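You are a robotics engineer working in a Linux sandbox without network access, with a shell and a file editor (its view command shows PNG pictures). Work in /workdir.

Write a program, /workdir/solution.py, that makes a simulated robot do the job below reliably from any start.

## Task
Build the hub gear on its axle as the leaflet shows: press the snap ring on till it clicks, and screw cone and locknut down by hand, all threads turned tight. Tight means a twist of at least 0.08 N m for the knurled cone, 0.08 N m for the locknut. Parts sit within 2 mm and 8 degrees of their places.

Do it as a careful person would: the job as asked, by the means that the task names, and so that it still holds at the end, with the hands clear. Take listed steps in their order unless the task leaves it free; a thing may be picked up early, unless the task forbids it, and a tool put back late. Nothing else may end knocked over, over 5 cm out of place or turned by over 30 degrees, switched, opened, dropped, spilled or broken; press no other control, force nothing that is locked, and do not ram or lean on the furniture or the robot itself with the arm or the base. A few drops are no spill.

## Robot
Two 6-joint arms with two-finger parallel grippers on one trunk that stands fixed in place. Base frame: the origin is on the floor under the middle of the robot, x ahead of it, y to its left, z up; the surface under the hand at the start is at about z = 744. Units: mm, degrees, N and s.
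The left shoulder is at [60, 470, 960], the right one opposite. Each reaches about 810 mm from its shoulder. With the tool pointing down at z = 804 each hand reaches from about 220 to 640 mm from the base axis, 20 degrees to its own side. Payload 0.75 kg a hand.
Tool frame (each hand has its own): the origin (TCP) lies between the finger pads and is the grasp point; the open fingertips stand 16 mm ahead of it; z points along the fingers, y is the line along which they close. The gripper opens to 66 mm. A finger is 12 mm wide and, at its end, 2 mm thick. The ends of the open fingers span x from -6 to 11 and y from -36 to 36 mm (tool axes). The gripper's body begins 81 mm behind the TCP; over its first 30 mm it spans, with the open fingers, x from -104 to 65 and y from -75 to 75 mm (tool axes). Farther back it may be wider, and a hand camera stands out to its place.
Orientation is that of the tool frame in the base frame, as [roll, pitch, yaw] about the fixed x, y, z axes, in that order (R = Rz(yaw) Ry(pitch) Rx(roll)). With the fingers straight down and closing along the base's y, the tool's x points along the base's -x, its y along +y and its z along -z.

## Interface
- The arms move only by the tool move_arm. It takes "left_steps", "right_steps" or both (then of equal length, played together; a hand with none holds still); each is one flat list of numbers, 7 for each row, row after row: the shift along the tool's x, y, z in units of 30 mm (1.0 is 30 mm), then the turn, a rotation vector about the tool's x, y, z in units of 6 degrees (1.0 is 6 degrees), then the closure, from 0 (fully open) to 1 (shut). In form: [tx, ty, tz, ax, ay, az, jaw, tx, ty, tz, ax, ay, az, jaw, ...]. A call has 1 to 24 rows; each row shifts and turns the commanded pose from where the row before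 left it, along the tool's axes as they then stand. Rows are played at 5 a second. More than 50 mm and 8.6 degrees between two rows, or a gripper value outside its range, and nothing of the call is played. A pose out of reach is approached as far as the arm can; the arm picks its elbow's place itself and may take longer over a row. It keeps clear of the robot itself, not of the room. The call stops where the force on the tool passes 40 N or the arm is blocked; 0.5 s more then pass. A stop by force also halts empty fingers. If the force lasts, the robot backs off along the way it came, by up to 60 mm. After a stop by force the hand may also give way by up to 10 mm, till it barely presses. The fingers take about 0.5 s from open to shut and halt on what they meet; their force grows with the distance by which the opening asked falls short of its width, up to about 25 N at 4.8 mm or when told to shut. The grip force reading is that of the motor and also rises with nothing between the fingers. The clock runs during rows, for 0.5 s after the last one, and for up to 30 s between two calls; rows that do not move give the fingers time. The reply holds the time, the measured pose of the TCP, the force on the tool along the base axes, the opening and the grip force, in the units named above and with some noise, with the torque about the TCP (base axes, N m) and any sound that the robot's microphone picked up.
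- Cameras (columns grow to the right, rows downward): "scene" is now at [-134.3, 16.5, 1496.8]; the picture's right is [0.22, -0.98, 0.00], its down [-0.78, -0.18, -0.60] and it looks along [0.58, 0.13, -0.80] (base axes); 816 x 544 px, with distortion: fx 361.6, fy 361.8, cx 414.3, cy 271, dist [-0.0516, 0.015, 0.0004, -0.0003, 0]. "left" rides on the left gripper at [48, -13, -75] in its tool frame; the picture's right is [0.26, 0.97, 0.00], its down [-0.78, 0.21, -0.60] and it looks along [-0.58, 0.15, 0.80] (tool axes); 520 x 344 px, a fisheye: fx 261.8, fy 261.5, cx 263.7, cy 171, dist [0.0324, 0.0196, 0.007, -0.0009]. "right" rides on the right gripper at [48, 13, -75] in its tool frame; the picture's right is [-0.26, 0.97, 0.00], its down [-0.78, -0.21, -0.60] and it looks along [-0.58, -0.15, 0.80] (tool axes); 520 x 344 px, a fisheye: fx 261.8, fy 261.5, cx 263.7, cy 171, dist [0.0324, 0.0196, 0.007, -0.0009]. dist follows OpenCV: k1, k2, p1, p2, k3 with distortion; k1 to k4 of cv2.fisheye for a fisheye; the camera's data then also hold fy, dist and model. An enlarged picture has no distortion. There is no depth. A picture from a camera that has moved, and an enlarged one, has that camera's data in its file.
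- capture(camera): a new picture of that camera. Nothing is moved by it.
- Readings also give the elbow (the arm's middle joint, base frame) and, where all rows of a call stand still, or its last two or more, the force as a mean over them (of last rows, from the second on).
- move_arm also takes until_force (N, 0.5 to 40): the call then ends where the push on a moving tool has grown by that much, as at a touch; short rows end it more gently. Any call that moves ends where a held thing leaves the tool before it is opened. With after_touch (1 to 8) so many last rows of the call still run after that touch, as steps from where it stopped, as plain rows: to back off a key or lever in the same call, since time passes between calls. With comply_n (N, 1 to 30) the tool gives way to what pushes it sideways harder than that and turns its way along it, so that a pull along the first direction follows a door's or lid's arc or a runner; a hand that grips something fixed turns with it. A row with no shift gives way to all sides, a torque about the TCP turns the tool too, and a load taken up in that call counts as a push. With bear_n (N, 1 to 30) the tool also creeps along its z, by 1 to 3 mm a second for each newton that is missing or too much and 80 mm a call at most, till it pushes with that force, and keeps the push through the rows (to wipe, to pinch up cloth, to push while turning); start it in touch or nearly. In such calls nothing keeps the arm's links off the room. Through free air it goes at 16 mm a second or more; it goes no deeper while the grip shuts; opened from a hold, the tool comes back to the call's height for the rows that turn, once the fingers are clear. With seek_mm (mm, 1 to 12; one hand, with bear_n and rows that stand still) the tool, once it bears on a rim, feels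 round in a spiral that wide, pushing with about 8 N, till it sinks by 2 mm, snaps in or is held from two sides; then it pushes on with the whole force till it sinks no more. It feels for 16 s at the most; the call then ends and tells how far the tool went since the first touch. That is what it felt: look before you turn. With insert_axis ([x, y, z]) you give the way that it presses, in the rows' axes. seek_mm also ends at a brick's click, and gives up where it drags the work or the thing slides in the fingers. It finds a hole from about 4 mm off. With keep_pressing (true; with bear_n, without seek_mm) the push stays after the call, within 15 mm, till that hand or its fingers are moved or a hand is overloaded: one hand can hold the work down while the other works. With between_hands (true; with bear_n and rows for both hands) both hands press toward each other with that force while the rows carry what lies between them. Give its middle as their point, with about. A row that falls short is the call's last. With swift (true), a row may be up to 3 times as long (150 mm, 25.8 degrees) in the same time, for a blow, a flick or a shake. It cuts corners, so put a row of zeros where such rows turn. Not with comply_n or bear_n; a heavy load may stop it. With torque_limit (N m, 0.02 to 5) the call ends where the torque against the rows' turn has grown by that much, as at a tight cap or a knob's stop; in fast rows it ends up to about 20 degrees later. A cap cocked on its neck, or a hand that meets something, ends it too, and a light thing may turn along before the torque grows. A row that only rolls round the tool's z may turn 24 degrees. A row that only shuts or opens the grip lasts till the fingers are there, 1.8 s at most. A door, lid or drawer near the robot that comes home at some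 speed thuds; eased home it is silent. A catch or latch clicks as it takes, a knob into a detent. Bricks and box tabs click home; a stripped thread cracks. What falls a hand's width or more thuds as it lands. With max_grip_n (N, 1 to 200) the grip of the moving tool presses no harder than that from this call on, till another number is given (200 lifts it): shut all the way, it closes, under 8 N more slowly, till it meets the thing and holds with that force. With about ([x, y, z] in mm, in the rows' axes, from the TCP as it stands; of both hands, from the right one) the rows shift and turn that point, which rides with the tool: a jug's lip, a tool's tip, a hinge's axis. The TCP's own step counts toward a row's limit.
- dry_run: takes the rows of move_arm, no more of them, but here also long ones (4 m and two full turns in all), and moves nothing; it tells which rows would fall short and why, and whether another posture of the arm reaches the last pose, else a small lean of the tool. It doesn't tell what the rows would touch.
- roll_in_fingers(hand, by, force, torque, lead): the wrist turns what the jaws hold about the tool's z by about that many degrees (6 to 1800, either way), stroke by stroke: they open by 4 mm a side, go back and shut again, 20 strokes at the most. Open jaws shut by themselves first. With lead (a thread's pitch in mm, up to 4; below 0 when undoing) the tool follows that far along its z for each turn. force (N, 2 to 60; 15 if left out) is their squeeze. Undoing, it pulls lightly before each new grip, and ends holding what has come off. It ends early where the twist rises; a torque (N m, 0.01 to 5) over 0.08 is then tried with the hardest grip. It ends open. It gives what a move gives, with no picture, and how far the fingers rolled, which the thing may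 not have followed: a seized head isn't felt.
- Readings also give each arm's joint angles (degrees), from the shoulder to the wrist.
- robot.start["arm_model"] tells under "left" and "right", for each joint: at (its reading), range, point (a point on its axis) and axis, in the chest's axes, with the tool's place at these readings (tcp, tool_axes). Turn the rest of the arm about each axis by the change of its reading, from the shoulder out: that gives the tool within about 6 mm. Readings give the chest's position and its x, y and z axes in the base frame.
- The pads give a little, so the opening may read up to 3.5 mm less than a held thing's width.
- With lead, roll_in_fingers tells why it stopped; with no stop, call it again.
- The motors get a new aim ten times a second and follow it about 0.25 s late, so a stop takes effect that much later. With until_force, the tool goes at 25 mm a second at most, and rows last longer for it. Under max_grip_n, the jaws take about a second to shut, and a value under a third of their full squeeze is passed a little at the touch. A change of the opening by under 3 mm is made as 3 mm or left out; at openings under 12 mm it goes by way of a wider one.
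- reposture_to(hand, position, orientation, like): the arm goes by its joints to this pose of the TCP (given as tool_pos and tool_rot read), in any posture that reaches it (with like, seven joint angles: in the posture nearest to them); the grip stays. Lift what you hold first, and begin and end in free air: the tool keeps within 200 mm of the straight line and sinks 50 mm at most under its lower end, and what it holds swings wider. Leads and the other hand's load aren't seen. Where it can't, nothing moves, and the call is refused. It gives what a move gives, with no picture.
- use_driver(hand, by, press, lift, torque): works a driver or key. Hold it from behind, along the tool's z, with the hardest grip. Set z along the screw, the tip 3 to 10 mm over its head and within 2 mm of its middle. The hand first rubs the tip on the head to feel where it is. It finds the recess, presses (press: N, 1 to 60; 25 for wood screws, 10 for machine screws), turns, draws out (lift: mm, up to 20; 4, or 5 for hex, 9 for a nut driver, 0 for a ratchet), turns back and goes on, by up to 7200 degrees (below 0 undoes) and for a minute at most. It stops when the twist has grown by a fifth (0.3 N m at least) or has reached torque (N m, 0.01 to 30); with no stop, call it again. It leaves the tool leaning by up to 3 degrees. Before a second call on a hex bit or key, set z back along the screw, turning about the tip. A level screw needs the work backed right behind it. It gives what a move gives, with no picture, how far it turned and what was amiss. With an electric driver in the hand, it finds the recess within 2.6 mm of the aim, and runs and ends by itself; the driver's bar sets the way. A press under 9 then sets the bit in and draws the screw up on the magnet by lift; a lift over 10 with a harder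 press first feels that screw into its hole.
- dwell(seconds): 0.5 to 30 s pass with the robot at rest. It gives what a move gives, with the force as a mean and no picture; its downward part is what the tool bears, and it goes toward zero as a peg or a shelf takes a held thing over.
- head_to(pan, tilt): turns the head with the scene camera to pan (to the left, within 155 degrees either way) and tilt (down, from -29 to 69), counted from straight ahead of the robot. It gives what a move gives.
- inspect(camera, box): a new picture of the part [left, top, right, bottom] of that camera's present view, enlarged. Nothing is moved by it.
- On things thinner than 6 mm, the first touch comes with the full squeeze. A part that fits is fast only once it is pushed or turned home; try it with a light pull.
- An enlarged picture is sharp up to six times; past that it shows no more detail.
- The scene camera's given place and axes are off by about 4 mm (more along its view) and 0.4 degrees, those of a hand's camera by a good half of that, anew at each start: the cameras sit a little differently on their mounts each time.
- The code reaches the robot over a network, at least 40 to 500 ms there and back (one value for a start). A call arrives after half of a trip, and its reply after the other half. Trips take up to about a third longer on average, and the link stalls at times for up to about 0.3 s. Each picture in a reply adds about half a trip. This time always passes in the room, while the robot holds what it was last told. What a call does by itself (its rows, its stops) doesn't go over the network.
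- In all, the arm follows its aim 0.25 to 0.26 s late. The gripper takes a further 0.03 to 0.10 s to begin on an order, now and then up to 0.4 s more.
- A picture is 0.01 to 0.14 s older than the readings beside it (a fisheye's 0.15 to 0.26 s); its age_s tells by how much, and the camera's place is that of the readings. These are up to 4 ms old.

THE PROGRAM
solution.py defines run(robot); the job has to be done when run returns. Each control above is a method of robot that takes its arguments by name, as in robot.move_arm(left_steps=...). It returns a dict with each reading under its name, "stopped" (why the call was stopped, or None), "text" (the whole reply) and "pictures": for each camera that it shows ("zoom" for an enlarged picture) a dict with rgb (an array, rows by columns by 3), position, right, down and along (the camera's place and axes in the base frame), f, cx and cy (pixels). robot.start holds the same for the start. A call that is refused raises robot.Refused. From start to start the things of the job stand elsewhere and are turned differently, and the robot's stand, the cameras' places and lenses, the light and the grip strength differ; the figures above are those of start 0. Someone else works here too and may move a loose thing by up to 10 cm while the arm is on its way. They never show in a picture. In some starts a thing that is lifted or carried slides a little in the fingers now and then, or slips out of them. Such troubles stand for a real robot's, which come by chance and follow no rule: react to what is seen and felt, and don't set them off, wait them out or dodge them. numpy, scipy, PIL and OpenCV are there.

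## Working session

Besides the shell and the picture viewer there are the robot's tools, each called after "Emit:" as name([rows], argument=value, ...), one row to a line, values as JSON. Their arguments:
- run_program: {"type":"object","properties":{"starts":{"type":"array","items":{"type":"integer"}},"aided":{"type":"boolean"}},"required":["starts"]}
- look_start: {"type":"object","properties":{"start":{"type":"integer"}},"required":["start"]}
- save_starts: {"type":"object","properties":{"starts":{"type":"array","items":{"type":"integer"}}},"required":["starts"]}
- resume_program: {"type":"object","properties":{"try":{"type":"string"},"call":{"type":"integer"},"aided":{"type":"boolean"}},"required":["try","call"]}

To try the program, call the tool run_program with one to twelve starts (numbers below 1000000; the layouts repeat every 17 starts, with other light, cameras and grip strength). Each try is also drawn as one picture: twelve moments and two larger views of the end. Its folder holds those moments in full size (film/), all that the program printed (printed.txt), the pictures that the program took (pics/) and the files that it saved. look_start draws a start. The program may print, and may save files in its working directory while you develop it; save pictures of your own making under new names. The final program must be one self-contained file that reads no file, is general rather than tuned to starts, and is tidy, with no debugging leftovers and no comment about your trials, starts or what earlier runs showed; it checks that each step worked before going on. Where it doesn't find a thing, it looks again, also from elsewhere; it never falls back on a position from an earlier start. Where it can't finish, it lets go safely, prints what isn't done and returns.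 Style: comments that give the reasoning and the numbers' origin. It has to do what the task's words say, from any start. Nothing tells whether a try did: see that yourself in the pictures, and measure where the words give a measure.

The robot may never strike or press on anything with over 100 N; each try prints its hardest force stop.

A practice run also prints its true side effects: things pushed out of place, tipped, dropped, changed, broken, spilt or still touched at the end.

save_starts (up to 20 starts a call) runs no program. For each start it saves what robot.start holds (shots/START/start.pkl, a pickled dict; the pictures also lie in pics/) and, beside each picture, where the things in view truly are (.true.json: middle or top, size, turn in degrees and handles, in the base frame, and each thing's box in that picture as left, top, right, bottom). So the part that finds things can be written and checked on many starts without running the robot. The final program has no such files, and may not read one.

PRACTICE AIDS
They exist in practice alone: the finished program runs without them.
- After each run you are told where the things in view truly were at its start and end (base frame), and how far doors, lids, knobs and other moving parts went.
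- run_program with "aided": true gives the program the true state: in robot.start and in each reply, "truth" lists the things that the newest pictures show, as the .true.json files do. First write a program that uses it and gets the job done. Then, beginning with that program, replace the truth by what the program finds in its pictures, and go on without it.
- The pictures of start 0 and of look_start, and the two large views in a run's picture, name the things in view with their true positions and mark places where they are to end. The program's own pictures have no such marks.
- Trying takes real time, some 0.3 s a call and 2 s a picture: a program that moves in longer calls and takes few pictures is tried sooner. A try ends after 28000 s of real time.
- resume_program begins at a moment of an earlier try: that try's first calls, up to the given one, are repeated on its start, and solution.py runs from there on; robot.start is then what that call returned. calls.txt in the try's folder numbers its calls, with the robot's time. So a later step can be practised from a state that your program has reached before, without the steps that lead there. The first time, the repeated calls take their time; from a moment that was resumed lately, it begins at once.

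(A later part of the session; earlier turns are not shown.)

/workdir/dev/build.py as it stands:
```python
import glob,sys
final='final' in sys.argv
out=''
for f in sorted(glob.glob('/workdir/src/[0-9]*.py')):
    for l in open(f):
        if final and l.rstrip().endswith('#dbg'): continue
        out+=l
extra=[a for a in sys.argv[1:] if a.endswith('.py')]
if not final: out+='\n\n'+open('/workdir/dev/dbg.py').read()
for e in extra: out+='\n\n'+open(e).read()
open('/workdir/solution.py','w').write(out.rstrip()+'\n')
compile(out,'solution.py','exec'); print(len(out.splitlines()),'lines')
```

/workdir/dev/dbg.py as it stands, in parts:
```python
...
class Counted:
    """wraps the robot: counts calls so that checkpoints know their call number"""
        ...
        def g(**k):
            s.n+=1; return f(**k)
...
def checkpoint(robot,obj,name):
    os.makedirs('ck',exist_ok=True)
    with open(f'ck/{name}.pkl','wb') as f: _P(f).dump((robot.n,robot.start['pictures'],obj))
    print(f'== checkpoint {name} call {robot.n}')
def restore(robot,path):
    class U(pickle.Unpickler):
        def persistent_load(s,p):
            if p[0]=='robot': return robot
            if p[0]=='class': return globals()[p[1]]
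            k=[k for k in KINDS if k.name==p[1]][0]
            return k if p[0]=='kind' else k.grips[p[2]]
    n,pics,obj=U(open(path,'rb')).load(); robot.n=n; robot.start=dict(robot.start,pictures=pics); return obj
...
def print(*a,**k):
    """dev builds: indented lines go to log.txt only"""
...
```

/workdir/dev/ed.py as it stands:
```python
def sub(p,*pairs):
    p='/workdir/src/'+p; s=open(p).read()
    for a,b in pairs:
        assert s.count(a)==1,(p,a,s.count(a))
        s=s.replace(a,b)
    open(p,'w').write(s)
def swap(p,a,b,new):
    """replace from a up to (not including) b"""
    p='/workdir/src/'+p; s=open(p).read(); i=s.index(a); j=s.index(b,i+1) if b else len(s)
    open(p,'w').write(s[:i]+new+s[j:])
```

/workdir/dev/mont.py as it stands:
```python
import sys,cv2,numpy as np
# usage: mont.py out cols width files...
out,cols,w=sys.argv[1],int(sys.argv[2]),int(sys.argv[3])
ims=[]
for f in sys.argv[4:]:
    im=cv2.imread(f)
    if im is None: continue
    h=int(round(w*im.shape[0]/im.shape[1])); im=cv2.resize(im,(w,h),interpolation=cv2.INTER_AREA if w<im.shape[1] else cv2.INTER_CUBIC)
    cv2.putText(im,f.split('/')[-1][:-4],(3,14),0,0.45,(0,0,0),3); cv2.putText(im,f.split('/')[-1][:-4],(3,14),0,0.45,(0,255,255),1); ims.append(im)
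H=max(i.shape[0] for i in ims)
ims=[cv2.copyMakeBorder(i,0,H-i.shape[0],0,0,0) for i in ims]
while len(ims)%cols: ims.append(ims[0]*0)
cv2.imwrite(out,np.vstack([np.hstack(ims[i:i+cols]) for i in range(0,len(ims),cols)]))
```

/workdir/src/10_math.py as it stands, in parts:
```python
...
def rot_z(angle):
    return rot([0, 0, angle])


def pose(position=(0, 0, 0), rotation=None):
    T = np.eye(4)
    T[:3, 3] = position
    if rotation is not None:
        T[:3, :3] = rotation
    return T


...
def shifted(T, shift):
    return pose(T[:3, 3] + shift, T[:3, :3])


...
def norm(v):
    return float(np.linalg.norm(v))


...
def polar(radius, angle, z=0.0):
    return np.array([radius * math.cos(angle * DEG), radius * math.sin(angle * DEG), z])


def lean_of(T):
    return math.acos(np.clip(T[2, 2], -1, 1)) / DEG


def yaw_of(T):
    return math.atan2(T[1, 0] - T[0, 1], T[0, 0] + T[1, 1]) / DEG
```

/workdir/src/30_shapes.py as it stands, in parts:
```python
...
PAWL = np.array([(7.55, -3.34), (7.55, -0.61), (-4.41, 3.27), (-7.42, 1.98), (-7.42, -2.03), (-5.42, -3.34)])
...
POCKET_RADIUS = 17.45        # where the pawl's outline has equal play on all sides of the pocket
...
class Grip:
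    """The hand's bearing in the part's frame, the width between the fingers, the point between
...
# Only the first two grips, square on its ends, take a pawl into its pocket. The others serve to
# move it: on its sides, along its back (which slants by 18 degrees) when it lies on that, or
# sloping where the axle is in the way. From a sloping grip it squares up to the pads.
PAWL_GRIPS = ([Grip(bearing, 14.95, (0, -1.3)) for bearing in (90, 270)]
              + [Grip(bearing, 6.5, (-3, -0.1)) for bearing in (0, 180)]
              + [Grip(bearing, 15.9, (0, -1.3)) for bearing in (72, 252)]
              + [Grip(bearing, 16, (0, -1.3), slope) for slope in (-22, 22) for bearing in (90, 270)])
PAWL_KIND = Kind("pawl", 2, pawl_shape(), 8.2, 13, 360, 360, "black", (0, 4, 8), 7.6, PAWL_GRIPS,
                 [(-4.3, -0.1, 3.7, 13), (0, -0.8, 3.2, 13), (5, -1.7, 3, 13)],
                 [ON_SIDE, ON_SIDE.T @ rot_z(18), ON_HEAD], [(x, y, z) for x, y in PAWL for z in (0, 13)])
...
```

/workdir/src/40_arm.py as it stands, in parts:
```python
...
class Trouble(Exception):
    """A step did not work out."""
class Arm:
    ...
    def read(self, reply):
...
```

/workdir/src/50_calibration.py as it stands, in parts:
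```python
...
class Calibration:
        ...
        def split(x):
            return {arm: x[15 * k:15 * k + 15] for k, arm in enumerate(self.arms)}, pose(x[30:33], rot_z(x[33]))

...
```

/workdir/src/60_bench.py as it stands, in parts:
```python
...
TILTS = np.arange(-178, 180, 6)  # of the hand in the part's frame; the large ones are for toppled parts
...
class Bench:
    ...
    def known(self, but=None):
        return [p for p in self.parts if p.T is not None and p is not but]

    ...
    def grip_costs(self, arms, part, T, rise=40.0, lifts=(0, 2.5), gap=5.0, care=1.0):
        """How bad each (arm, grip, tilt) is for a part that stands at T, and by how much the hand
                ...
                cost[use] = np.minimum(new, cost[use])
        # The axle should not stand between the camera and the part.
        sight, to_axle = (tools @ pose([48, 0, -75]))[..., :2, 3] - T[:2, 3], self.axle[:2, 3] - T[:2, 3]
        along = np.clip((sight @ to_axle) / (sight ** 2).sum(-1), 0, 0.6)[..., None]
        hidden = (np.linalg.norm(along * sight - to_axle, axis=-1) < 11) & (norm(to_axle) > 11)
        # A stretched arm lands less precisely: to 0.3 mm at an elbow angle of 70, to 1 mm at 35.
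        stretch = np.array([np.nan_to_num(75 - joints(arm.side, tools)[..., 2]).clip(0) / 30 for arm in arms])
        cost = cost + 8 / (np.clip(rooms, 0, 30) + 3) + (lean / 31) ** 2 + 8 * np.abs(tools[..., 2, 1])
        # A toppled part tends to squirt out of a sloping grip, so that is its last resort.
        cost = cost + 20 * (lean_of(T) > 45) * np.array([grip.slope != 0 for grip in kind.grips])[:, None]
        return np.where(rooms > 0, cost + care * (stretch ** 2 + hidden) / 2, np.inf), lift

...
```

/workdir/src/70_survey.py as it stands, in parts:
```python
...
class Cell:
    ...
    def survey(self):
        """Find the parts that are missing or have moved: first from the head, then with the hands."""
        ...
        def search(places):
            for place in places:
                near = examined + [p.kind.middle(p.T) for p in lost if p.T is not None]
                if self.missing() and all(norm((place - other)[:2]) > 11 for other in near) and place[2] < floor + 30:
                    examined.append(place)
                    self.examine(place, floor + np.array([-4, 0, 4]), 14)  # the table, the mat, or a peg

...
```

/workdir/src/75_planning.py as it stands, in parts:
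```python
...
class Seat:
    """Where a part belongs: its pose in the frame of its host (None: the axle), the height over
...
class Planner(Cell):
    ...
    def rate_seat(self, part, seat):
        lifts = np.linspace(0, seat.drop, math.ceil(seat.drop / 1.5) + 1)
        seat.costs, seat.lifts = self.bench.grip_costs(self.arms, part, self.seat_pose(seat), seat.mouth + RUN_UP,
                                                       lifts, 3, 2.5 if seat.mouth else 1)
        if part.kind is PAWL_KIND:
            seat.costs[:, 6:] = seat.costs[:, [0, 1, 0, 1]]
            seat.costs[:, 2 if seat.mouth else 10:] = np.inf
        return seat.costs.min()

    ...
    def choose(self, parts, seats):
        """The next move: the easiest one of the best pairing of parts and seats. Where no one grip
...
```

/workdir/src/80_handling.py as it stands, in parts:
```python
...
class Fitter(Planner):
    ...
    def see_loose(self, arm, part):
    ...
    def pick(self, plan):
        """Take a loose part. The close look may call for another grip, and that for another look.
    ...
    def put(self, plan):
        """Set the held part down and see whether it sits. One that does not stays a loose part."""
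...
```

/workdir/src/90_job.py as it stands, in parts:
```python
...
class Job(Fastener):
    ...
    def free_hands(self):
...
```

View /workdir/m0.jpg

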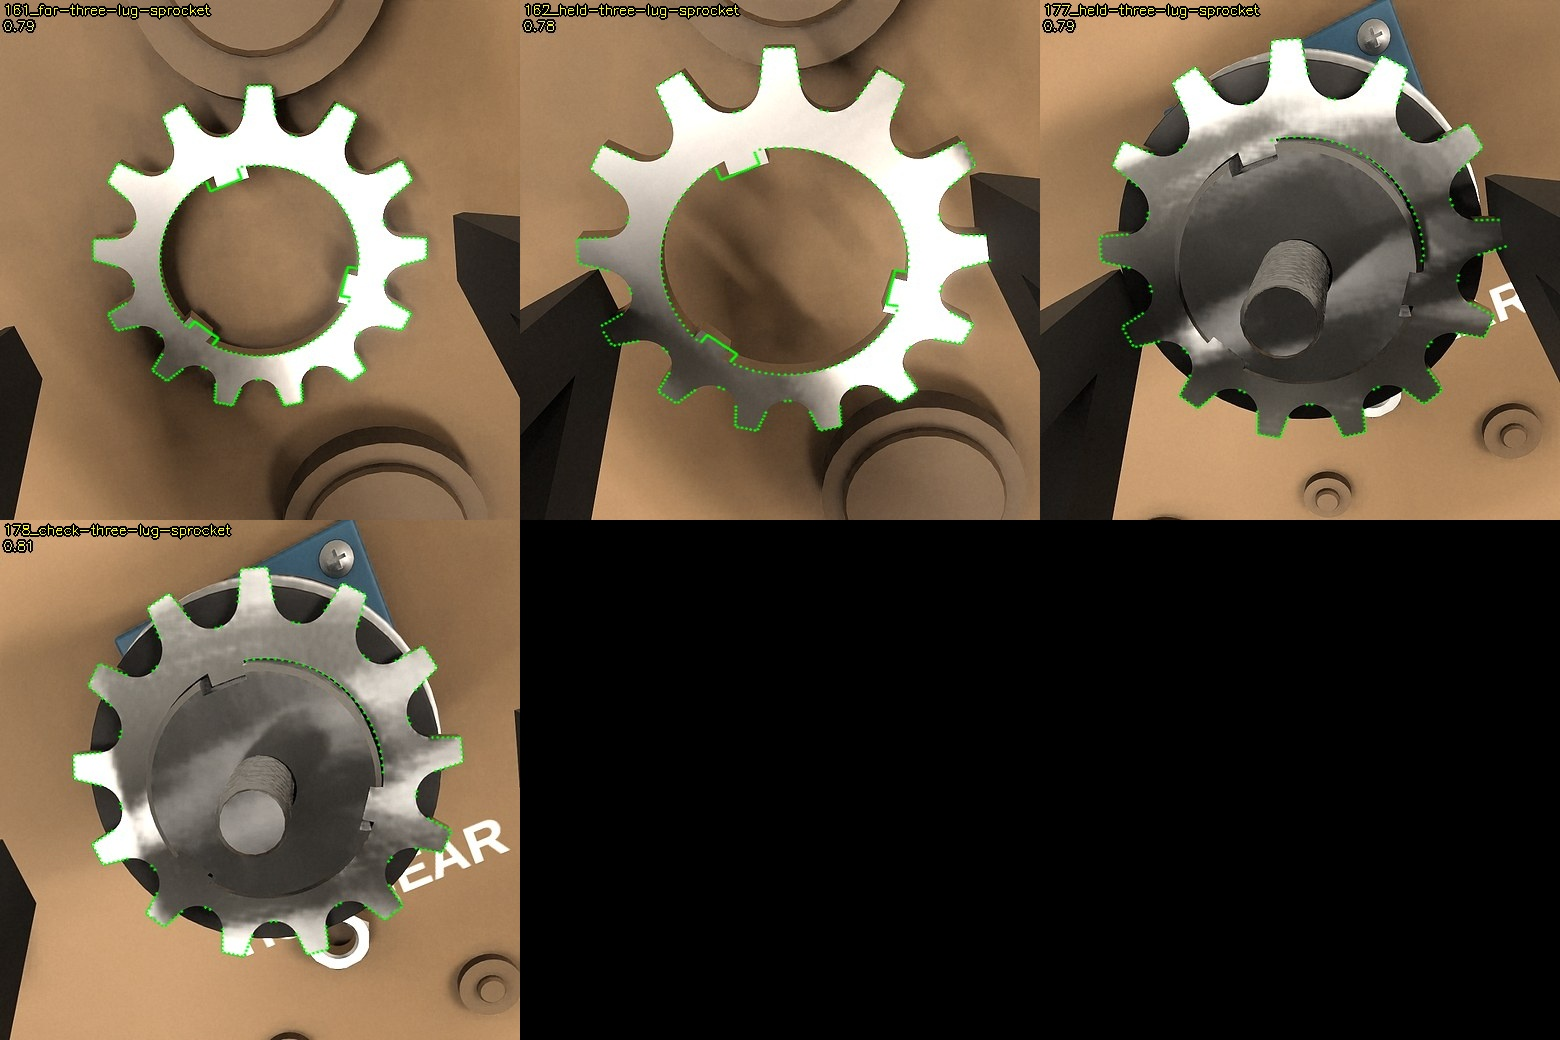

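```bash
cd /workdir && n=$(grep -n "choose locknut" runs/060_start109/log.txt | head -1 | cut -d: -f1); sed -n "$n,\$p" runs/060_start109/log.txt | grep -v "approach\|redo\|shut: miss\|left " | cut -c1-130 | head -60; ls runs/060_start105/dbg | grep -n "far-pawl\|examine" | head -8
```

```text
  choose locknut direct 4.3 pick 1.1 seat 2.4 lean 0
    loose locknut score 0.83 lean 0 [ 0.08  0.1  -1.09] [ 406.11 -122.86  744.35]
  pick locknut right cost 4.3 b 270 tilt 20 turn 240 lift 0.0 slope 0
    shut: width 16.1 of 17
    held locknut score 0.79 w 16.1 [ 0.15  0.06 -0.36  0.35 -0.1  -0.24]
    held locknut score 0.81 w 16.1 [ 0.14 -0.01  0.01 -0.05  0.06 -0.12]
    stand 0.88 n 132 [ 0.1  -0.03 -0.12  0.06 -0.02 -0.02]
    sink 3:0.0 -2:2.0 [-0.19 -0.18]
    attempt 0: above 0.2 lift 0.0 mouth 3
    held locknut score 0.83 w 16.1 [ 0.05  0.01 -0.13  0.1   0.21  0.03]
    check locknut score 0.88 [-0.36 -0.44  1.78 -0.05  0.12 -0.07]
== checkpoint 20_1376 call 1376
  stroke locknut right by -60 tilt 20 cost 2.4
    check locknut score 0.88 [-0.41 -0.72  2.89  0.02  0.05 -0.03]
    shut: width 16.1 of 17
    twists 0.06 0.05 0.12 0.04 w 16.1  [ 1.03 -1.02  0.09]
  stroke locknut right by -60 tilt 20 cost 2.7
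    check locknut score 0.88 [-0.38 -0.26  2.97  0.06  0.05 -0.02]
    shut: width 16.1 of 17
    twists 0.05 0.03 0.04 0.04 w 16.1  [ 0.74 -1.21 -0.  ]
  stroke locknut right by -60 tilt 20 cost 2.4
    check locknut score 0.88 [ 0.01 -0.35  2.83  0.    0.09 -0.12]
    shut: width 16.1 of 17
    twists 0.01 0.02 0.06 0.05 w 16.1  [ 1.15 -1.53  0.06]
  stroke locknut right by -60 tilt 20 cost 2.5
    check locknut score 0.89 [-0.18 -0.34  2.89 -0.    0.05  0.02]
    shut: width 16.1 of 17
    twists 0.09 0.02 0.02 0.03 w 16.1  [ 0.66 -1.2   0.01]
  stroke locknut right by -60 tilt 20 cost 2.5
    check locknut score 0.88 [-0.06 -0.33  2.62  0.07 -0.    0.08]
    shut: width 16.1 of 17
    twists 0.03 0.06 0.12 0.12 w 16.1  [ 0.86 -1.4   0.01]
  stroke locknut right by -60 tilt 20 cost 2.5
    check locknut score 0.90 [-0.15 -0.33  2.92 -0.01  0.11 -0.41]
    shut: width 16.1 of 17
    twists 0.04 0.07 0.04 0.04 w 16.1  [ 1.06 -1.   -0.1 ]
  stroke locknut right by -60 tilt 20 cost 2.5
    check locknut score 0.90 [ 0.01 -0.22  2.95  0.02  0.06 -0.33]
    shut: width 16.1 of 17
    twists -0.03 0.05 0.04 -0.0 w 16.1  [ 0.72 -1.06  0.04]
  stroke locknut right by -60 tilt 20 cost 2.4
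    check locknut score 0.89 [ 0.05 -0.42  2.8   0.05  0.02  0.23]
    shut: width 16.1 of 17
    twists 0.02 0.03 0.05 0.0 w 16.1  [ 1.09 -2.14  0.08]
  stroke locknut right by -60 tilt 20 cost 2.5
    check locknut score 0.90 [-0.08 -0.53  3.05  0.07  0.08 -0.11]
    shut: width 16.1 of 17
    twists 0.01 0.04 0.05 -0.03 w 16.1  [ 1.09 -1.24  0.08]
  stroke locknut right by -60 tilt 20 cost 2.6
    check locknut score 0.90 [-0.22 -0.46  2.72  0.    0.09  0.1 ]
    shut: width 16.1 of 17
    twists 0.03 0.05 0.11 0.06 w 16.1  [ 1.16 -1.56  0.01]
  stroke locknut right by -60 tilt 20 cost 2.5
    check locknut score 0.89 [-0.21 -0.45  2.68  0.03  0.02  0.22]
    shut: width 16.0 of 17
    twists 0.04 0.03 0.03 0.05 w 16.0  [ 1.28 -1.9   0.22]
  stroke locknut right by -60 tilt 20 cost 2.5
    check locknut score 0.90 [ 0.02 -0.3   2.98 -0.06  0.07  0.12]
    shut: width 16.1 of 17
    twists 0.03 0.03 0.08 0.07 w 16.1  [ 1.05 -1.61  0.21]
112:112_far-pawl.jpg
119:119_far-pawl.jpg
125:125_examine.jpg
126:126_examine.jpg
127:127_examine.jpg
128:128_examine.jpg
134:134_examine.jpg
135:135_examine.jpg
```

```bash
cd /workdir && n=$(grep -n "choose locknut" runs/060_start109/log.txt | head -1 | cut -d: -f1); sed -n "$n,\$p" runs/060_start109/log.txt | grep "check locknut\|twists" | cut -c1-100 | tail -n 16; python3 dev/mont.py m0.jpg 3 520 $(ls runs/060_start109/dbg/*check-locknut* | tail -n 6)
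```

```text
    twists 0.0 0.08 0.06 0.04 w 16.1  [ 1.29 -1.54 -0.07]
    check locknut score 0.83 [-0.13 -0.29  1.65  0.09  0.08  0.01]
    twists 0.05 0.06 0.02 0.12 w 16.1  [ 0.63 -1.1   0.22]
    check locknut score 0.84 [-0.21 -0.46  1.65  0.04  0.01 -0.12]
    twists 0.02 0.05 0.06 -0.01 w 16.1  [ 1.12 -0.91  0.1 ]
    check locknut score 0.83 [-0.16 -0.15  1.07  0.16  0.   -0.17]
    twists 0.01 -0.03 0.05 0.06 w 16.1  [ 1.13 -1.38  0.04]
    check locknut score 0.82 [-0.25 -0.32  1.3   0.1   0.11 -0.36]
    twists 0.03 0.07 0.05 0.12 w 16.1  [ 1.   -1.26  0.13]
    check locknut score 0.81 [-0.38 -0.34  1.32  0.12  0.06  0.21]
    twists 0.12 0.36 0.28 0.26 0.18 0.03 w 17.9  [ 0.48 -1.55 -0.08]
    check locknut score 0.88 [ -0.22  -0.38   0.71   0.     0.03 -15.36]
    twists 0.36 0.3 0.21 0.16 0.05 0.18 w 16.1  [-0.44 -1.16 -0.61]
    check locknut score 0.85 [ 0.04 -0.36  0.4   0.19 -0.07  0.29]
    twists 0.4 0.29 0.24 w 18.2  [0.72 0.58 0.04]
    check locknut score 0.81 [-0.22 -0.3   0.72 -0.07  0.09 24.33]
```

View /workdir/m0.jpg

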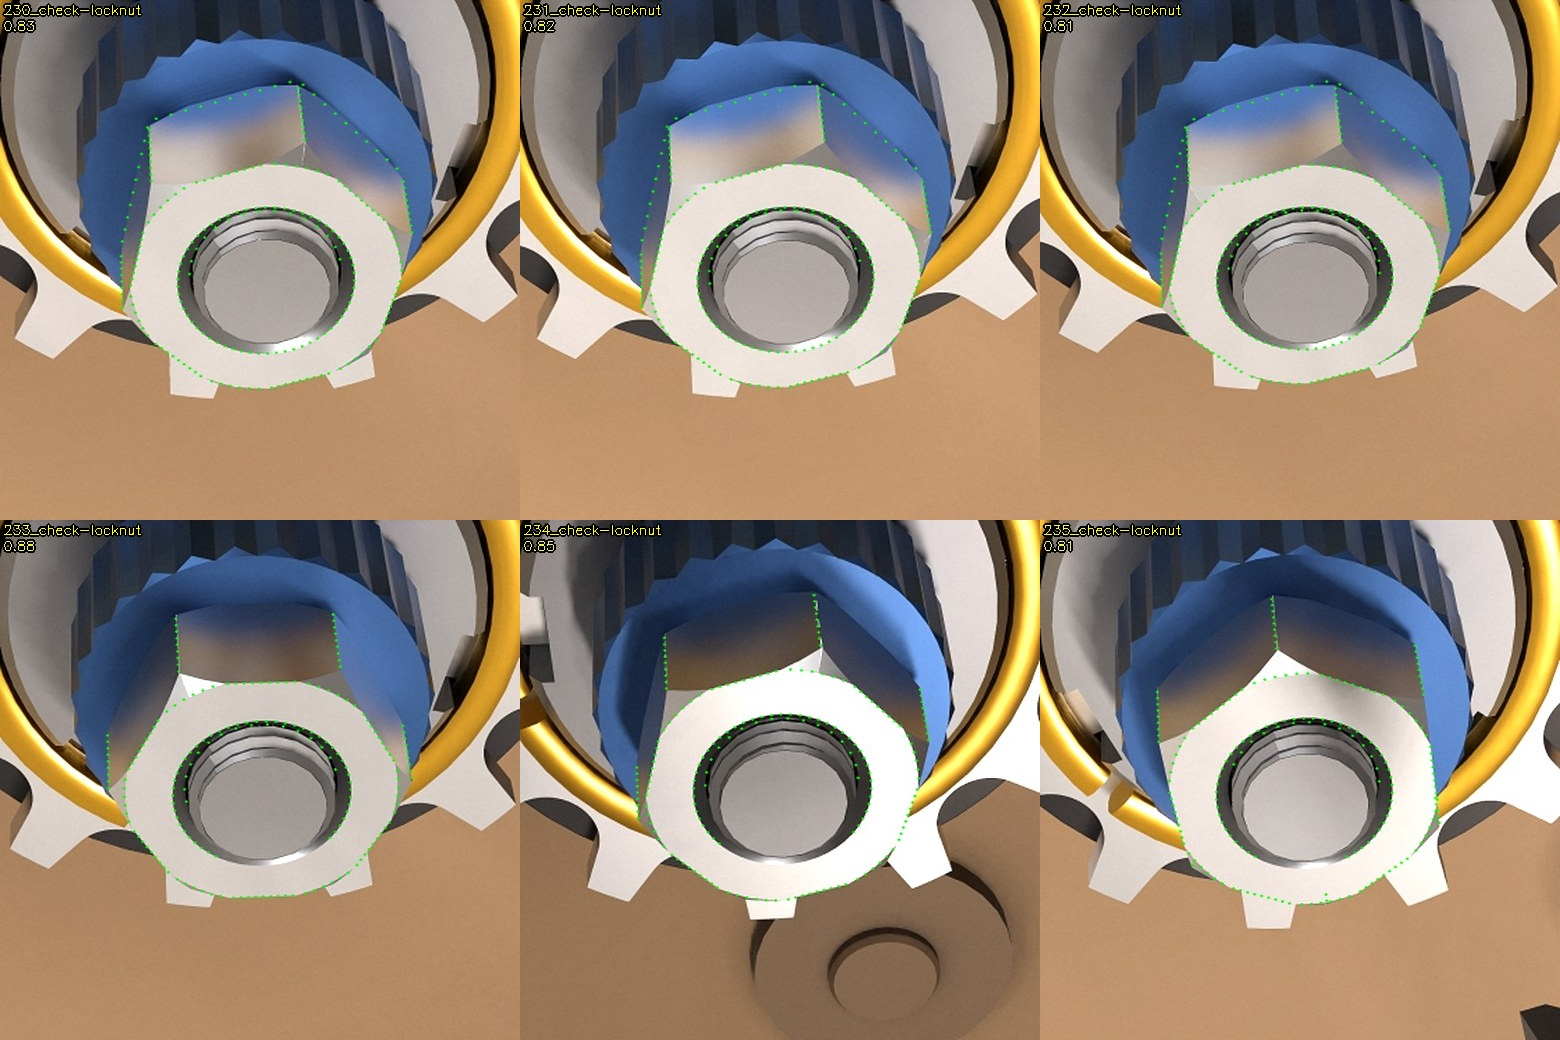

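```bash
cd /workdir && cat dev/dbg.py | sed -n 1,90p; ls dev | tr '\n' ' '; ls runs/060_start105 | tr '\n' ' '
```

```text
import pickle, os, time
np.set_printoptions(suppress=True,linewidth=200,precision=2)
LOG=[]
def overlay(view,items,scale=1,gain=1.0):
    im=np.clip(view.rgb[:,:,::-1]*gain,0,255).astype(np.uint8).copy()
    if scale!=1: im=cv2.resize(im,None,fx=scale,fy=scale,interpolation=cv2.INTER_CUBIC)
    cols=[(0,255,0),(255,0,255),(0,255,255),(0,0,255),(255,255,0)]
    for i,it in enumerate(items):
        shape,T=it[:2]; others=it[2] if len(it)>2 else ()
        p,t,_=view.visible(shape,T,others)
        for u,v in view.project(p):
            if abs(u)<5000 and abs(v)<5000: cv2.circle(im,(int(round(((u+.5)*scale-.5)*16)),int(round(((v+.5)*scale-.5)*16))),12,cols[i%5],-1,cv2.LINE_AA,4)
    return im
def grid(ims,cols,w=None):
    if w: ims=[cv2.resize(i,(w,int(w*i.shape[0]/i.shape[1])),interpolation=cv2.INTER_AREA if w<i.shape[1] else cv2.INTER_CUBIC) for i in ims]
    H=max(i.shape[0] for i in ims); W=max(i.shape[1] for i in ims)
    ims=[cv2.copyMakeBorder(i,0,H-i.shape[0],0,W-i.shape[1],0) for i in ims]
    while len(ims)%cols: ims.append(ims[0]*0)
    return np.vstack([np.hstack(ims[i:i+cols]) for i in range(0,len(ims),cols)])
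def label(im,s,y=14):
    cv2.putText(im,s,(3,y),0,0.45,(0,0,0),3); cv2.putText(im,s,(3,y),0,0.45,(0,255,255),1); return im
_N=[0]
def show(name,view,items=(),text=''):
    if view is None or not os.path.exists('pics') and 'runs' not in os.getcwd(): return
    os.makedirs('dbg',exist_ok=True); _N[0]+=1
    cv2.imwrite('dbg/%03d_%s.jpg'%(_N[0],name.replace(' ','-')),label(overlay(view,items,gain=1.15),text,30),[1,88])
    return _N[0]

class Counted:
    """wraps the robot: counts calls so that checkpoints know their call number"""
    def __init__(s,r,n=0): s._r=r; s.n=n; s.start=r.start; s.Refused=r.Refused
    def __getattr__(s,name):
        f=getattr(s._r,name)
        def g(**k):
            s.n+=1; return f(**k)
        return g
class _P(pickle.Pickler):
    def persistent_id(s,o):
        if isinstance(o,Counted): return ('robot',)
        if isinstance(o,Kind): return ('kind',o.name)
        if isinstance(o,type) and o.__name__ in globals() and globals()[o.__name__] is o and o.__module__==Kind.__module__: return ('class',o.__name__)
        if isinstance(o,Grip):
            for k in KINDS:
                for i,g in enumerate(k.grips):
                    if g is o: return ('grip',k.name,i)
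def checkpoint(robot,obj,name):
    os.makedirs('ck',exist_ok=True)
    with open(f'ck/{name}.pkl','wb') as f: _P(f).dump((robot.n,robot.start['pictures'],obj))
    print(f'== checkpoint {name} call {robot.n}')
def restore(robot,path):
    class U(pickle.Unpickler):
        def persistent_load(s,p):
            if p[0]=='robot': return robot
            if p[0]=='class': return globals()[p[1]]
            k=[k for k in KINDS if k.name==p[1]][0]
            return k if p[0]=='kind' else k.grips[p[2]]
    n,pics,obj=U(open(path,'rb')).load(); robot.n=n; robot.start=dict(robot.start,pictures=pics); return obj
_print=print
def print(*a,**k):
    """dev builds: indented lines go to log.txt only"""
    if os.getcwd()!='/workdir':
        with open('log.txt','a') as f: _print(*a,**k,file=f)
        if not (a and isinstance(a[0],str) and a[0].startswith(('Trouble','Not','Done','RESULT'))): return
        t=a[0].replace('; the commanded pose is now the measured one','').replace('Trouble: ','T: ')[:120]
        if t.startswith('T: '):
            if t in LOG or 'dropped' in t: return
            LOG.append(t)
        a=(t,)+a[1:]
    _print(*a,**k)
def dump(tag,arm,view,kind,T,hiders,truez=None):
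    """keeps what is needed to redo a fit offline"""
    def nm(s):
        if s is AXLE: return 'axle'
        for k in KINDS:
            if k.shape is s: return k.name
        return ('fingers',arm.width+1.3*(arm.part is not None))
    with open('fits.pkl','ab') as f:
        pickle.dump(dict(tag=tag,png=cv2.imencode('.png',view.rgb.astype(np.uint8))[1],side=arm.side,camera=view.camera,f=view.f,centre=view.centre,kind=kind.name,T=T,hiders=[(nm(s),P,g) for s,P,g in hiders],truez=truez,tool=arm.tool,width=arm.width),f)
BEGAN=time.time()
__pycache__ a1.py a2.py a3.py a31.py a32.py a4.py a5.py a6.py a7.py a8.py after.sh b1.py b2.py b3.py b4.py b5.py b6.py b7.py ba.py build.py c1.py c2.py c3.py c4.py c5.py c6.py core.py dbg.py ed.py f1.pkl f1.py f20.py f21.py f22.py f23.py fits.py g1.py g2.py g3.py g4.py g5.py g6.py h1.py h2.py h3.py h4.py kin.py mont.py mv.py off.py p1.pkl p1.py p10.py p11.py p12.py p2.pkl p2.py p3.py p4.py p5.py p6.pkl p6.py p7.py p8.py p9.py pio.py plot.py s1.py s2.py s3.pkl s3.py s4.pkl s4.py s5.pkl s5.py s6.py s7.py s8.py seq.py sumry.py truth.py x1.py x2.py x3.py x30.py x31.py x32.py x33.py x34.py x4.py x40.py x41.py x42.py x43.py x44.py x45.py x46.py x47.py x5.py x50.py x51.py x52.py x53.py x54.py x6.py x7.py x8.py x9.py calls.txt ck dbg film film.png fits.pkl log.txt pics printed.txt solution.py 
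```

```bash
cd /workdir && cat dev/core.py; python3 dev/mont.py m0.jpg 3 500 runs/060_start105/dbg/119_* runs/060_start105/dbg/127_* runs/060_start105/dbg/128_*; for d in runs/05[3-9]_start* runs/060_start*; do s=${d##*start}; if [ $((s%17)) = 3 ] && [ -f $d/log.txt ]; then echo $d; grep -h "pawl" $d/log.txt | grep "choose\|pick \|Trouble" | cut -c1-120; fi; done
```

```text
import glob,os
for _f in sorted(glob.glob('/workdir/src/[0-9]*.py'))+['/workdir/dev/dbg.py']:
    exec(compile(open(_f).read(),_f,'exec'))
runs/053_start54
  choose pawl direct 2.7 pick 0.8 seat 1.7 lean 1
Trouble: the pawl is not where it was.
  choose pawl direct 2.9 pick 0.8 seat 1.7 lean 2
  pick pawl right cost 2.7 b 270 tilt 14 turn 0 lift 1.0 slope 0
  choose pawl direct inf pick 8.0 seat 2.3 lean 0
  pick pawl right cost 8.9 b 90 tilt 20 turn 0 lift 0.0 slope 22
  choose pawl direct 3.3 pick 0.8 seat 2.3 lean 0
  pick pawl right cost 3.3 b 270 tilt -16 turn 0 lift 0.0 slope 0
runs/054_start3
runs/055_start3
runs/056_start3
runs/057_start54
  choose pawl direct 2.7 pick 0.8 seat 1.7 lean 0
  pick pawl right cost 2.7 b 270 tilt 14 turn 0 lift 1.0 slope 0
  choose pawl direct inf pick 8.0 seat 2.3 lean 0
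  pick pawl right cost 8.9 b 90 tilt 20 turn 0 lift 0.0 slope 22
  choose pawl direct 3.3 pick 0.8 seat 2.3 lean 0
  pick pawl right cost 3.3 b 270 tilt -10 turn 0 lift 0.0 slope 0
runs/057_start71
  choose pawl direct 2.7 pick 0.8 seat 1.7 lean 0
  pick pawl right cost 2.7 b 270 tilt 14 turn 0 lift 1.0 slope 0
  choose pawl direct inf pick 8.0 seat 2.3 lean 0
  pick pawl right cost 9.0 b 90 tilt 20 turn 0 lift 0.0 slope 22
  choose pawl direct 3.3 pick 0.8 seat 2.3 lean 0
  pick pawl right cost 3.3 b 270 tilt -10 turn 0 lift 0.0 slope 0
runs/060_start105
  choose pawl direct 2.7 pick 0.8 seat 1.7 lean 0
  pick pawl right cost 2.7 b 270 tilt 14 turn 0 lift 1.0 slope 0
  choose pawl direct inf pick 8.0 seat 2.2 lean 0
  pick pawl right cost 9.0 b 90 tilt 20 turn 0 lift 0.0 slope 22
Trouble: the fingers did not get hold of the pawl.
  choose pawl direct inf pick inf seat 2.2 lean 0
Trouble: no hand can take the pawl to its place.
  choose pawl direct inf pick inf seat 2.2 lean 0
Trouble: no hand can take the pawl to its place.
  choose pawl direct inf pick inf seat 2.2 lean 0
Trouble: no hand can take the pawl to its place.
Trouble: no pawl is to be seen.
Trouble: no pawl is to be seen.
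Trouble: no pawl is to be seen.
  choose pawl direct inf pick inf seat 2.2 lean 0
Trouble: no hand can take the pawl to its place.
```

View /workdir/m0.jpg

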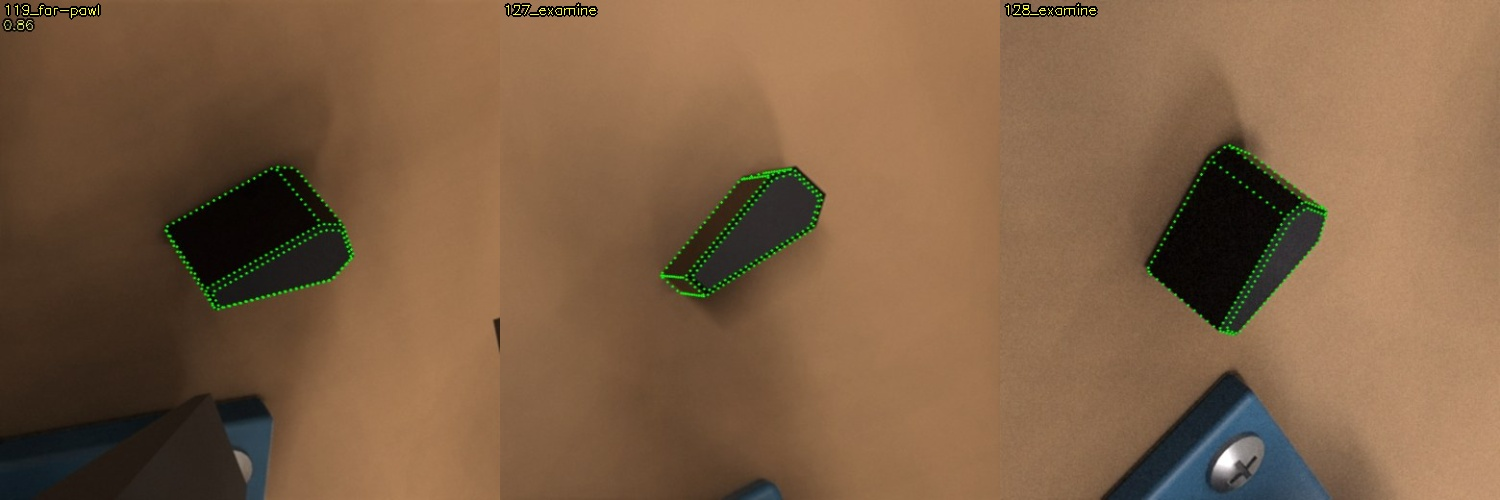

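```bash
cd /workdir && cat > dev/q1.py <<'E'
exec(open('/workdir/dev/core.py').read())
import sys
class R:
    start={}
    Refused=Exception
def load(p):
    r=Counted(R()); return restore(r,p)
if __name__=='__main__':
  for p in ('00','10_696','t_736'):
    job=load(f'runs/060_start105/ck/{p}.pkl')
    for part in job.bench.known():
        if part.kind is PAWL_KIND and not part.built:
            c,l=job.bench.grip_costs(job.arms,part,part.T)
            print(p,part.T[:3,3],round(yaw_of(part.T)))
            for a in range(2): print('   ',job.arms[a].side,c[a].min(1).round(1),TILTS[c[a].argmin(1)])
E
python3 dev/q1.py
```

```text
00 [561.15 -77.64 744.9 ] -155
    left [inf inf inf inf inf inf inf inf inf inf] [-178 -178 -178 -178 -178 -178 -178 -178 -178 -178]
    right [inf inf inf inf inf inf inf inf  8. inf] [-178 -178 -178 -178 -178 -178 -178 -178   20 -178]
00 [ 384.96 -281.54  744.89] 44
    left [inf inf inf inf inf inf inf inf inf inf] [-178 -178 -178 -178 -178 -178 -178 -178 -178 -178]
    right [0.8 0.8 0.8 1.1 0.8 0.9 6.  4.9 4.9 5.4] [  2  -4  -4  -4  -4   2 -28   2   2 -16]
10_696 [561.15 -77.64 744.9 ] -155
    left [inf inf inf inf inf inf inf inf inf inf] [-178 -178 -178 -178 -178 -178 -178 -178 -178 -178]
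    right [inf inf inf inf inf inf inf inf  8. inf] [-178 -178 -178 -178 -178 -178 -178 -178   20 -178]
```

```bash
cd /workdir && cat > dev/q2.py <<'E'
exec(open('/workdir/dev/q1.py').read().split("if __name__")[0])
job=load('runs/060_start105/ck/10_696.pkl')
part=[p for p in job.bench.known() if p.kind is PAWL_KIND and not p.built][0]
import copy as cp
for slope in (0,10,-10,16,-16):
  K=cp.copy(PAWL_KIND); K.grips=[Grip(b,12,(0,-0.5),slope) for b in range(0,360,10)]
  for shift in ([0,0,0],[12,0,0]):
    part.kind=K; T=shifted(part.T,shift)
    c,l=job.bench.grip_costs(job.arms,part,T)
    for a in range(2):
        print(slope,shift,job.arms[a].side,[(g.bearing,round(float(c[a,i].min()),1),int(TILTS[c[a,i].argmin()])) for i,g in enumerate(K.grips) if c[a,i].min()<np.inf])
E
python3 dev/q2.py
```

```text
0 [0, 0, 0] left []
0 [0, 0, 0] right [(140, 5.5, 44), (320, 5.4, -34)]
0 [12, 0, 0] left []
0 [12, 0, 0] right [(140, 5.2, 38), (320, 5.1, -34)]
10 [0, 0, 0] left []
10 [0, 0, 0] right [(130, 7.8, 50), (330, 5.6, -40)]
10 [12, 0, 0] left []
10 [12, 0, 0] right [(330, 6.3, -40)]
-10 [0, 0, 0] left []
-10 [0, 0, 0] right [(150, 5.8, 38)]
-10 [12, 0, 0] left []
-10 [12, 0, 0] right [(150, 6.5, 44)]
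16 [0, 0, 0] left []
16 [0, 0, 0] right [(110, 9.8, 32), (120, 8.2, 44), (340, 7.0, -40)]
16 [12, 0, 0] left []
16 [12, 0, 0] right []
-16 [0, 0, 0] left []
-16 [0, 0, 0] right [(150, 8.8, 44), (160, 7.4, 44), (300, 10.6, -40)]
-16 [12, 0, 0] left []
-16 [12, 0, 0] right []
```

```bash
cd /workdir && cat dev/x54.py; echo ----; cat dev/x53.py; for d in runs/053_start54 runs/057_start54 runs/057_start71; do grep -A7 "slope 22" $d/log.txt | grep "shut\|held" | cut -c1-100; done; grep -h -A7 "slope -\?22" runs/05[4-8]*/log.txt | grep "shut" | paste - - | cut -c1-100
```

```text
import re
def run(robot):
    robot=Counted(robot); job=Job(robot); job.start(); checkpoint(robot,job,'00')
    seed=int(re.search(r'start(\d+)',os.getcwd()).group(1))
    part=[p for p in job.bench.parts if p.kind is DRIVER][0]
    def lay(R):
        for _ in range(3):
            costs=job.bench.grip_costs(job.arms,part,part.T)[0]
            arm=job.arms[costs.min((1,2)).argmin()]
            spots=sorted(job.bench.free_spots(part),key=lambda s:40/min(s[1],30)+max(norm((s[0]-SHOULDERS[arm.side])[:2])-470,0)/40)
            seats=[Seat(None,inverse(job.bench.axle)@settled(DRIVER,rot_z(y)@R,p,p[2]),drop=2.0) for p,_ in spots[:30:10] for y in range(0,360,30)]
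            plans=[job.match(part,costs,s) for s in seats if job.rate_seat(part,s)<np.inf]
            plan=min(plans,key=lambda p:p.cost); print('RESULT lay cost',round(plan.cost,1))
            if plan.cost==np.inf: return
            plan=job.pick(plan)
            if plan: job.put(plan); return
    def refind(doubt):
        place=DRIVER.middle(part.T)+ahead*part.T[:3,2]; part.T=None
        job.examine(place,job.bench.axle[2,3]+np.array([0.]),doubt)
        print('RESULT lean',part.T is not None and round(lean_of(part.T)))
    try:
        lay(rot([85,0,0])); ahead=22; refind(25)
        if part.T is None: job.free_hands(); job.survey()
        seats=job.on_axle(54)
        job.fill(DRIVER,seats); print('RESULT laid',round(lean_of(part.T)))
        job.build(DRIVER,seats); print('Done')
    except Trouble as t: print('Not done',t)
    job.free_hands()
BEGAN-=4500
----
import re
def run(robot):
    robot=Counted(robot); job=Job(robot); job.start(); checkpoint(robot,job,'00')
    seed=int(re.search(r'start(\d+)',os.getcwd()).group(1))
    part=[p for p in job.bench.parts if p.kind is DRIVER][0]
    def lay(R):
        for _ in range(3):
            costs=job.bench.grip_costs(job.arms,part,part.T)[0]
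            arm=job.arms[costs.min((1,2)).argmin()]
            spots=sorted(job.bench.free_spots(part),key=lambda s:40/min(s[1],30)+max(norm((s[0]-SHOULDERS[arm.side])[:2])-470,0)/40)
            seats=[Seat(None,inverse(job.bench.axle)@settled(DRIVER,rot_z(y)@R,p,p[2]),drop=2.0) for p,_ in spots[:30:10] for y in range(0,360,30)]
            plans=[job.match(part,costs,s) for s in seats if job.rate_seat(part,s)<np.inf]
            plan=min(plans,key=lambda p:p.cost); print('RESULT lay cost',round(plan.cost,1))
            if plan.cost==np.inf: return
            plan=job.pick(plan)
            if plan: job.put(plan); return
    try:
        for lean in ((70,76,80,84,88),(73,78,82,86))[seed%2]:
            lay(rot([lean,0,0]))
            held=lean_of(part.T); place=DRIVER.middle(part.T); part.T=None
            job.examine(place,job.bench.axle[2,3]+np.array([-4,0,4]),20)
            print('RESULT lean',lean,round(held),'->',part.T is not None and round(lean_of(part.T)))
            if part.T is None or lean_of(part.T)>30: break
    except Trouble as t: print('Not done',t)
    job.free_hands()
    shut: miss [1.44 2.57 4.31] 
    shut: miss [-0.33  0.07  0.16] 
    shut: width 13.8 of 16
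    held pawl score 0.77 w 13.8 [ -0.15   3.61  -0.28 -19.74   7.16  17.78]
    held pawl score 0.75 w 13.8 [ 0.06  0.03 -0.2  -0.02 -0.18 -0.12]
    shut: miss [-0.72  0.38 -0.28] 
    shut: width 14.3 of 16
    held pawl score 0.80 w 13.8 [ -0.07   2.59   1.53 -17.14  -1.85  10.32]
    held pawl score 0.81 w 13.8 [ 0.05  0.03 -0.12 -0.   -0.07  0.13]
    shut: miss [0.08 0.6  1.85] 
    shut: miss [-0.88  0.97  0.31] 
    shut: width 13.9 of 16
    held pawl score 0.64 w 13.6 [ -0.64   2.56   1.47 -20.54   1.07   8.79]
    held pawl score 0.66 w 13.6 [ 0.25  0.08 -0.72  2.33 -0.35  1.26]
    shut: miss [-0.72  0.38 -0.28] 	    shut: width 14.3 of 16
    shut: miss [0.08 0.6  1.85] 	    shut: miss [-0.88  0.97  0.31] 
    shut: width 13.9 of 16	
```

```bash
cd /workdir && cp -r src src_bak_060 && grep -n "slope" src/*.py | cut -c1-200
```

```text
src/20_vision.py:252:    slope = np.sqrt(((profile[:, 2:] - profile[:, :-2]) ** 2).mean(2))
src/20_vision.py:253:    steps, mid = steps[2:-2], slope[:, 1:-1]
src/20_vision.py:254:    peak = (mid >= slope[:, :-2]) & (mid > slope[:, 2:])
src/20_vision.py:257:    a, b, c = slope[rows, k], slope[rows, k + 1], slope[rows, k + 2]
src/30_shapes.py:152:    them, by how much the line along which they close slopes, and how far they reach past the point."""
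src/30_shapes.py:154:    def __init__(self, bearing, width, point=(0, 0), slope=0, past=0):
src/30_shapes.py:155:        self.bearing, self.width, self.point, self.slope, self.past = bearing, width, point, slope, past
src/30_shapes.py:207:              + [Grip(bearing, 16, (0, -1.3), slope) for slope in (-22, 22) for bearing in (90, 270)])
src/60_bench.py:36:    R = hand_rotation(grip.bearing, tilt, 0, grip.slope)
src/60_bench.py:91:            slope, rise = math.sin(lean_of(p.T) * DEG), abs(p.T[2, 2])
src/60_bench.py:94:                rows.append((*at[:2], r + top / 2 * slope + 1.5 * (not p.built), at[2] + top / 2 * rise + r * slope))
src/60_bench.py:139:        slopes = np.abs(np.arcsin(tools[..., 2, 1]) / DEG) - np.array([abs(grip.slope) for grip in kind.grips])[:, None]
src/60_bench.py:142:            use = (rooms.max(0) > 0) & (widths == width) & steep & (slopes < 25) & ~self.over_axle(tools)
src/60_bench.py:160:        cost = cost + 20 * (lean_of(T) > 45) * np.array([grip.slope != 0 for grip in kind.grips])[:, None]
src/80_handling.py:180:        print(f'  pick {kind.name} {plan.arm.side} cost {plan.cost:.1f} b {plan.grip.bearing:.0f} tilt {plan.tilt} turn {plan.turn} lift {plan.lift:.1f} slope {plan.grip.slope}'
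src/80_handling.py:185:        plan.grip = kind.grips[kind.grips.index(plan.grip) % 2] if plan.grip.slope else plan.grip
```

```bash
cd /workdir && python3 - <<'E'
exec(open('/workdir/dev/ed.py').read())
sub('30_shapes.py',
("""    them, by how much the line along which they close slopes, and how far they reach past the point.\"\"\"

    def __init__(self, bearing, width, point=(0, 0), slope=0, past=0):
        self.bearing, self.width, self.point, self.slope, self.past = bearing, width, point, slope, past
""","""    them, by how much the line along which they close slopes, and how far they reach past the point.
    A makeshift grip is for places where no other one reaches.\"\"\"

    def __init__(self, bearing, width, point=(0, 0), slope=0, past=0, makeshift=False):
        self.bearing, self.width, self.point, self.slope, self.past = bearing, width, point, slope, past
        self.makeshift = makeshift
"""),
("""# move it: on its sides, along its back (which slants by 18 degrees) when it lies on that, or
# sloping where the axle is in the way. From a sloping grip it squares up to the pads.
""","""# move it: on its sides, along its back (which slants by 18 degrees) when it lies on that, or, where
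# the axle is in the way, sloping or on its corners. From the last two it tends to square up to the pads.
"""),
("""              + [Grip(bearing, 16, (0, -1.3), slope) for slope in (-22, 22) for bearing in (90, 270)])
""","""              + [Grip(bearing, 16, (0, -1.3), slope, makeshift=True) for slope in (-22, 22) for bearing in (90, 270)]
              + [Grip(bearing, round(np.ptp(PAWL @ polar(1, bearing + 90)[:2])), (-0.5, -0.7), makeshift=True)
                 for bearing in range(0, 360, 18) if bearing % 180 not in (0, 72, 90)])
"""))
sub('60_bench.py',
("""        # A toppled part tends to squirt out of a sloping grip, so that is its last resort.
        cost = cost + 20 * (lean_of(T) > 45) * np.array([grip.slope != 0 for grip in kind.grips])[:, None]
""","""        # A part may squirt out of a makeshift grip, above all when it has toppled.
        cost = cost + (20 if lean_of(T) > 45 else 3) * np.array([grip.makeshift for grip in kind.grips])[:, None]
"""))
sub('75_planning.py',
("""            seat.costs[:, 6:] = seat.costs[:, [0, 1, 0, 1]]
            seat.costs[:, 2 if seat.mouth else 10:] = np.inf
""","""            seat.costs[:, 6:10] = seat.costs[:, [0, 1, 0, 1]]  # the sloping grips have squared up by then
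            if seat.mouth:
                seat.costs[:, 2:] = np.inf
"""))
E
sed -n '/def grasp/,/def pick/p' src/80_handling.py
```

```text
    def grasp(self, plan):
        """Come down over a part with open fingers and shut them on it. For a part that lies flat on
        the mat, they go on till they touch that."""
        arm, part, width = plan.arm, plan.part, plan.grip.width
        grounded = apply(plan.tool, hand_points(width))[:, 2].min() < self.bench.axle[2, 3] + 0.5
        allowed = 2.5 if grounded else min(1.8, (part.kind.height - part.kind.tip) / 3)
        for leniency in (1, 1, 1.3, 1.6):
            arm.opening = opening_for(width)
            arm.approach(plan.tool, PADS, self.way_in(arm, plan.tool, arm.opening), 1.5 * grounded)
            miss = apply(arm.tool, PADS) - apply(plan.tool, PADS)
            print('    shut: miss', miss, 'grounded' * bool(grounded))  #dbg
            if norm(miss[:2]) < 2 * leniency and -3 * leniency < miss[2] < allowed * leniency:
                arm.send([], 0, rest=1)
                break
            arm.go([arm.q] + arm.line(shifted(plan.tool, RUN_UP * UP), arm.tool, 6))
        print(f'    shut: width {arm.width} of {width}')  #dbg
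        # The pads give, so the opening reads about 1 mm less than the part is wide.
        if abs(arm.width + 1 - width) > 2:
            arm.go([arm.q], opening_for(width), rest=3)
            arm.rise(30)
            raise Trouble(f"the fingers did not get hold of the {part.kind.name}")
        arm.held = inverse(arm.tool) @ part.T
        arm.held[1, 3] -= apply(arm.held, [*plan.grip.point, part.kind.tip])[1]

    def pick(self, plan):
```

```bash
cd /workdir && python3 - <<'E'
exec(open('/workdir/dev/ed.py').read())
sub('80_handling.py',
("""        allowed = 2.5 if grounded else min(1.8, (part.kind.height - part.kind.tip) / 3)
""","""        # Of sloping fingers, the upper one would pass over the part if they stayed high.
        low = grounded or plan.grip.slope != 0
        allowed = 2.5 if grounded else 0.3 if low else min(1.8, (part.kind.height - part.kind.tip) / 3)
"""),
("arm.opening), 1.5 * grounded)","arm.opening), 1.5 * low)"))
E
cat > dev/x60.py <<'E'
import re
def run(robot):
    robot=Counted(robot); job=Job(robot); job.start(); checkpoint(robot,job,'00')
    seed=int(re.search(r'start(\d+)',os.getcwd()).group(1))
    orig=Bench.grip_costs
    def gc(self,arms,part,*a,**k):
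        c,l=orig(self,arms,part,*a,**k)
        if part.kind is PAWL_KIND:
            if seed%2: c[:,10:]=np.inf
            else: c[:,6:10]=np.inf
        return c,l
    Bench.grip_costs=gc
    easy=max([p for p in job.bench.parts if p.kind is PAWL_KIND],key=lambda p:norm((p.T-job.bench.axle)[:2,3]))
    seat=Seat(None,pose([0,0,45],rot_z(-90))@pose([0,-POCKET_RADIUS,17])@pose(rotation=rot_z(180)),5,1)
    for k in range(5):
        try:
            part=[p for p in job.bench.parts if p.kind is PAWL_KIND and p is not easy][0]
            if part.T is None: raise Trouble('lost')
            job.rate_seat(part,seat)
            plan=job.choose([part],[seat])
            if plan.seat is seat: print('Done after',k,'sloping' if seed%2 else 'corner'); break
            plan=job.pick(plan)
            if plan: job.put(plan); job.see_loose(plan.arm,part); print('RESULT laid, lean',round(lean_of(part.T)))
        except Trouble as t:
            print('Trouble: '+str(t)); job.free_hands(); job.survey()
    job.free_hands()
E
cat > dev/q3.py <<'E'
exec(open('/workdir/dev/q1.py').read().split("if __name__")[0])
print([(g.bearing,g.width) for g in PAWL_GRIPS])
job=load('runs/060_start105/ck/00.pkl')
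part=min([p for p in job.bench.parts if p.kind is PAWL_KIND],key=lambda p:norm((p.T-job.bench.axle)[:2,3]))
seat=Seat(None,pose([0,0,45],rot_z(-90))@pose([0,-POCKET_RADIUS,17])@pose(rotation=rot_z(180)),5,1)
t=time.time(); print(job.rate_seat(part,seat)); c=job.bench.grip_costs(job.arms,part,part.T)[0]; print(c[1].min(1).round(1))
plan=job.choose([part],[seat]); print(plan.cost,plan.grip.bearing,plan.grip.slope,plan.tilt,time.time()-t)
E
python3 dev/q3.py && python3 dev/build.py dev/x60.py
```

```text
[(90, 14.95), (270, 14.95), (0, 6.5), (180, 6.5), (72, 15.9), (252, 15.9), (90, 16), (270, 16), (90, 16), (270, 16), (18, 10), (36, 13), (54, 15), (108, 15), (126, 13), (144, 10), (162, 7), (198, 10), (216, 13), (234, 15), (288, 15), (306, 13), (324, 10), (342, 7)]
1.3318535227441146
[ inf  inf  inf  inf  inf  inf  inf  inf 11.   inf  inf  inf  inf  inf  inf  6.4  6.7  inf  inf  inf  inf  inf  6.3  6.2]
  choose pawl direct inf pick 6.2 seat 1.3 lean 0
10.998302502962062 324 0 -28 7.512303590774536
2620 lines
```

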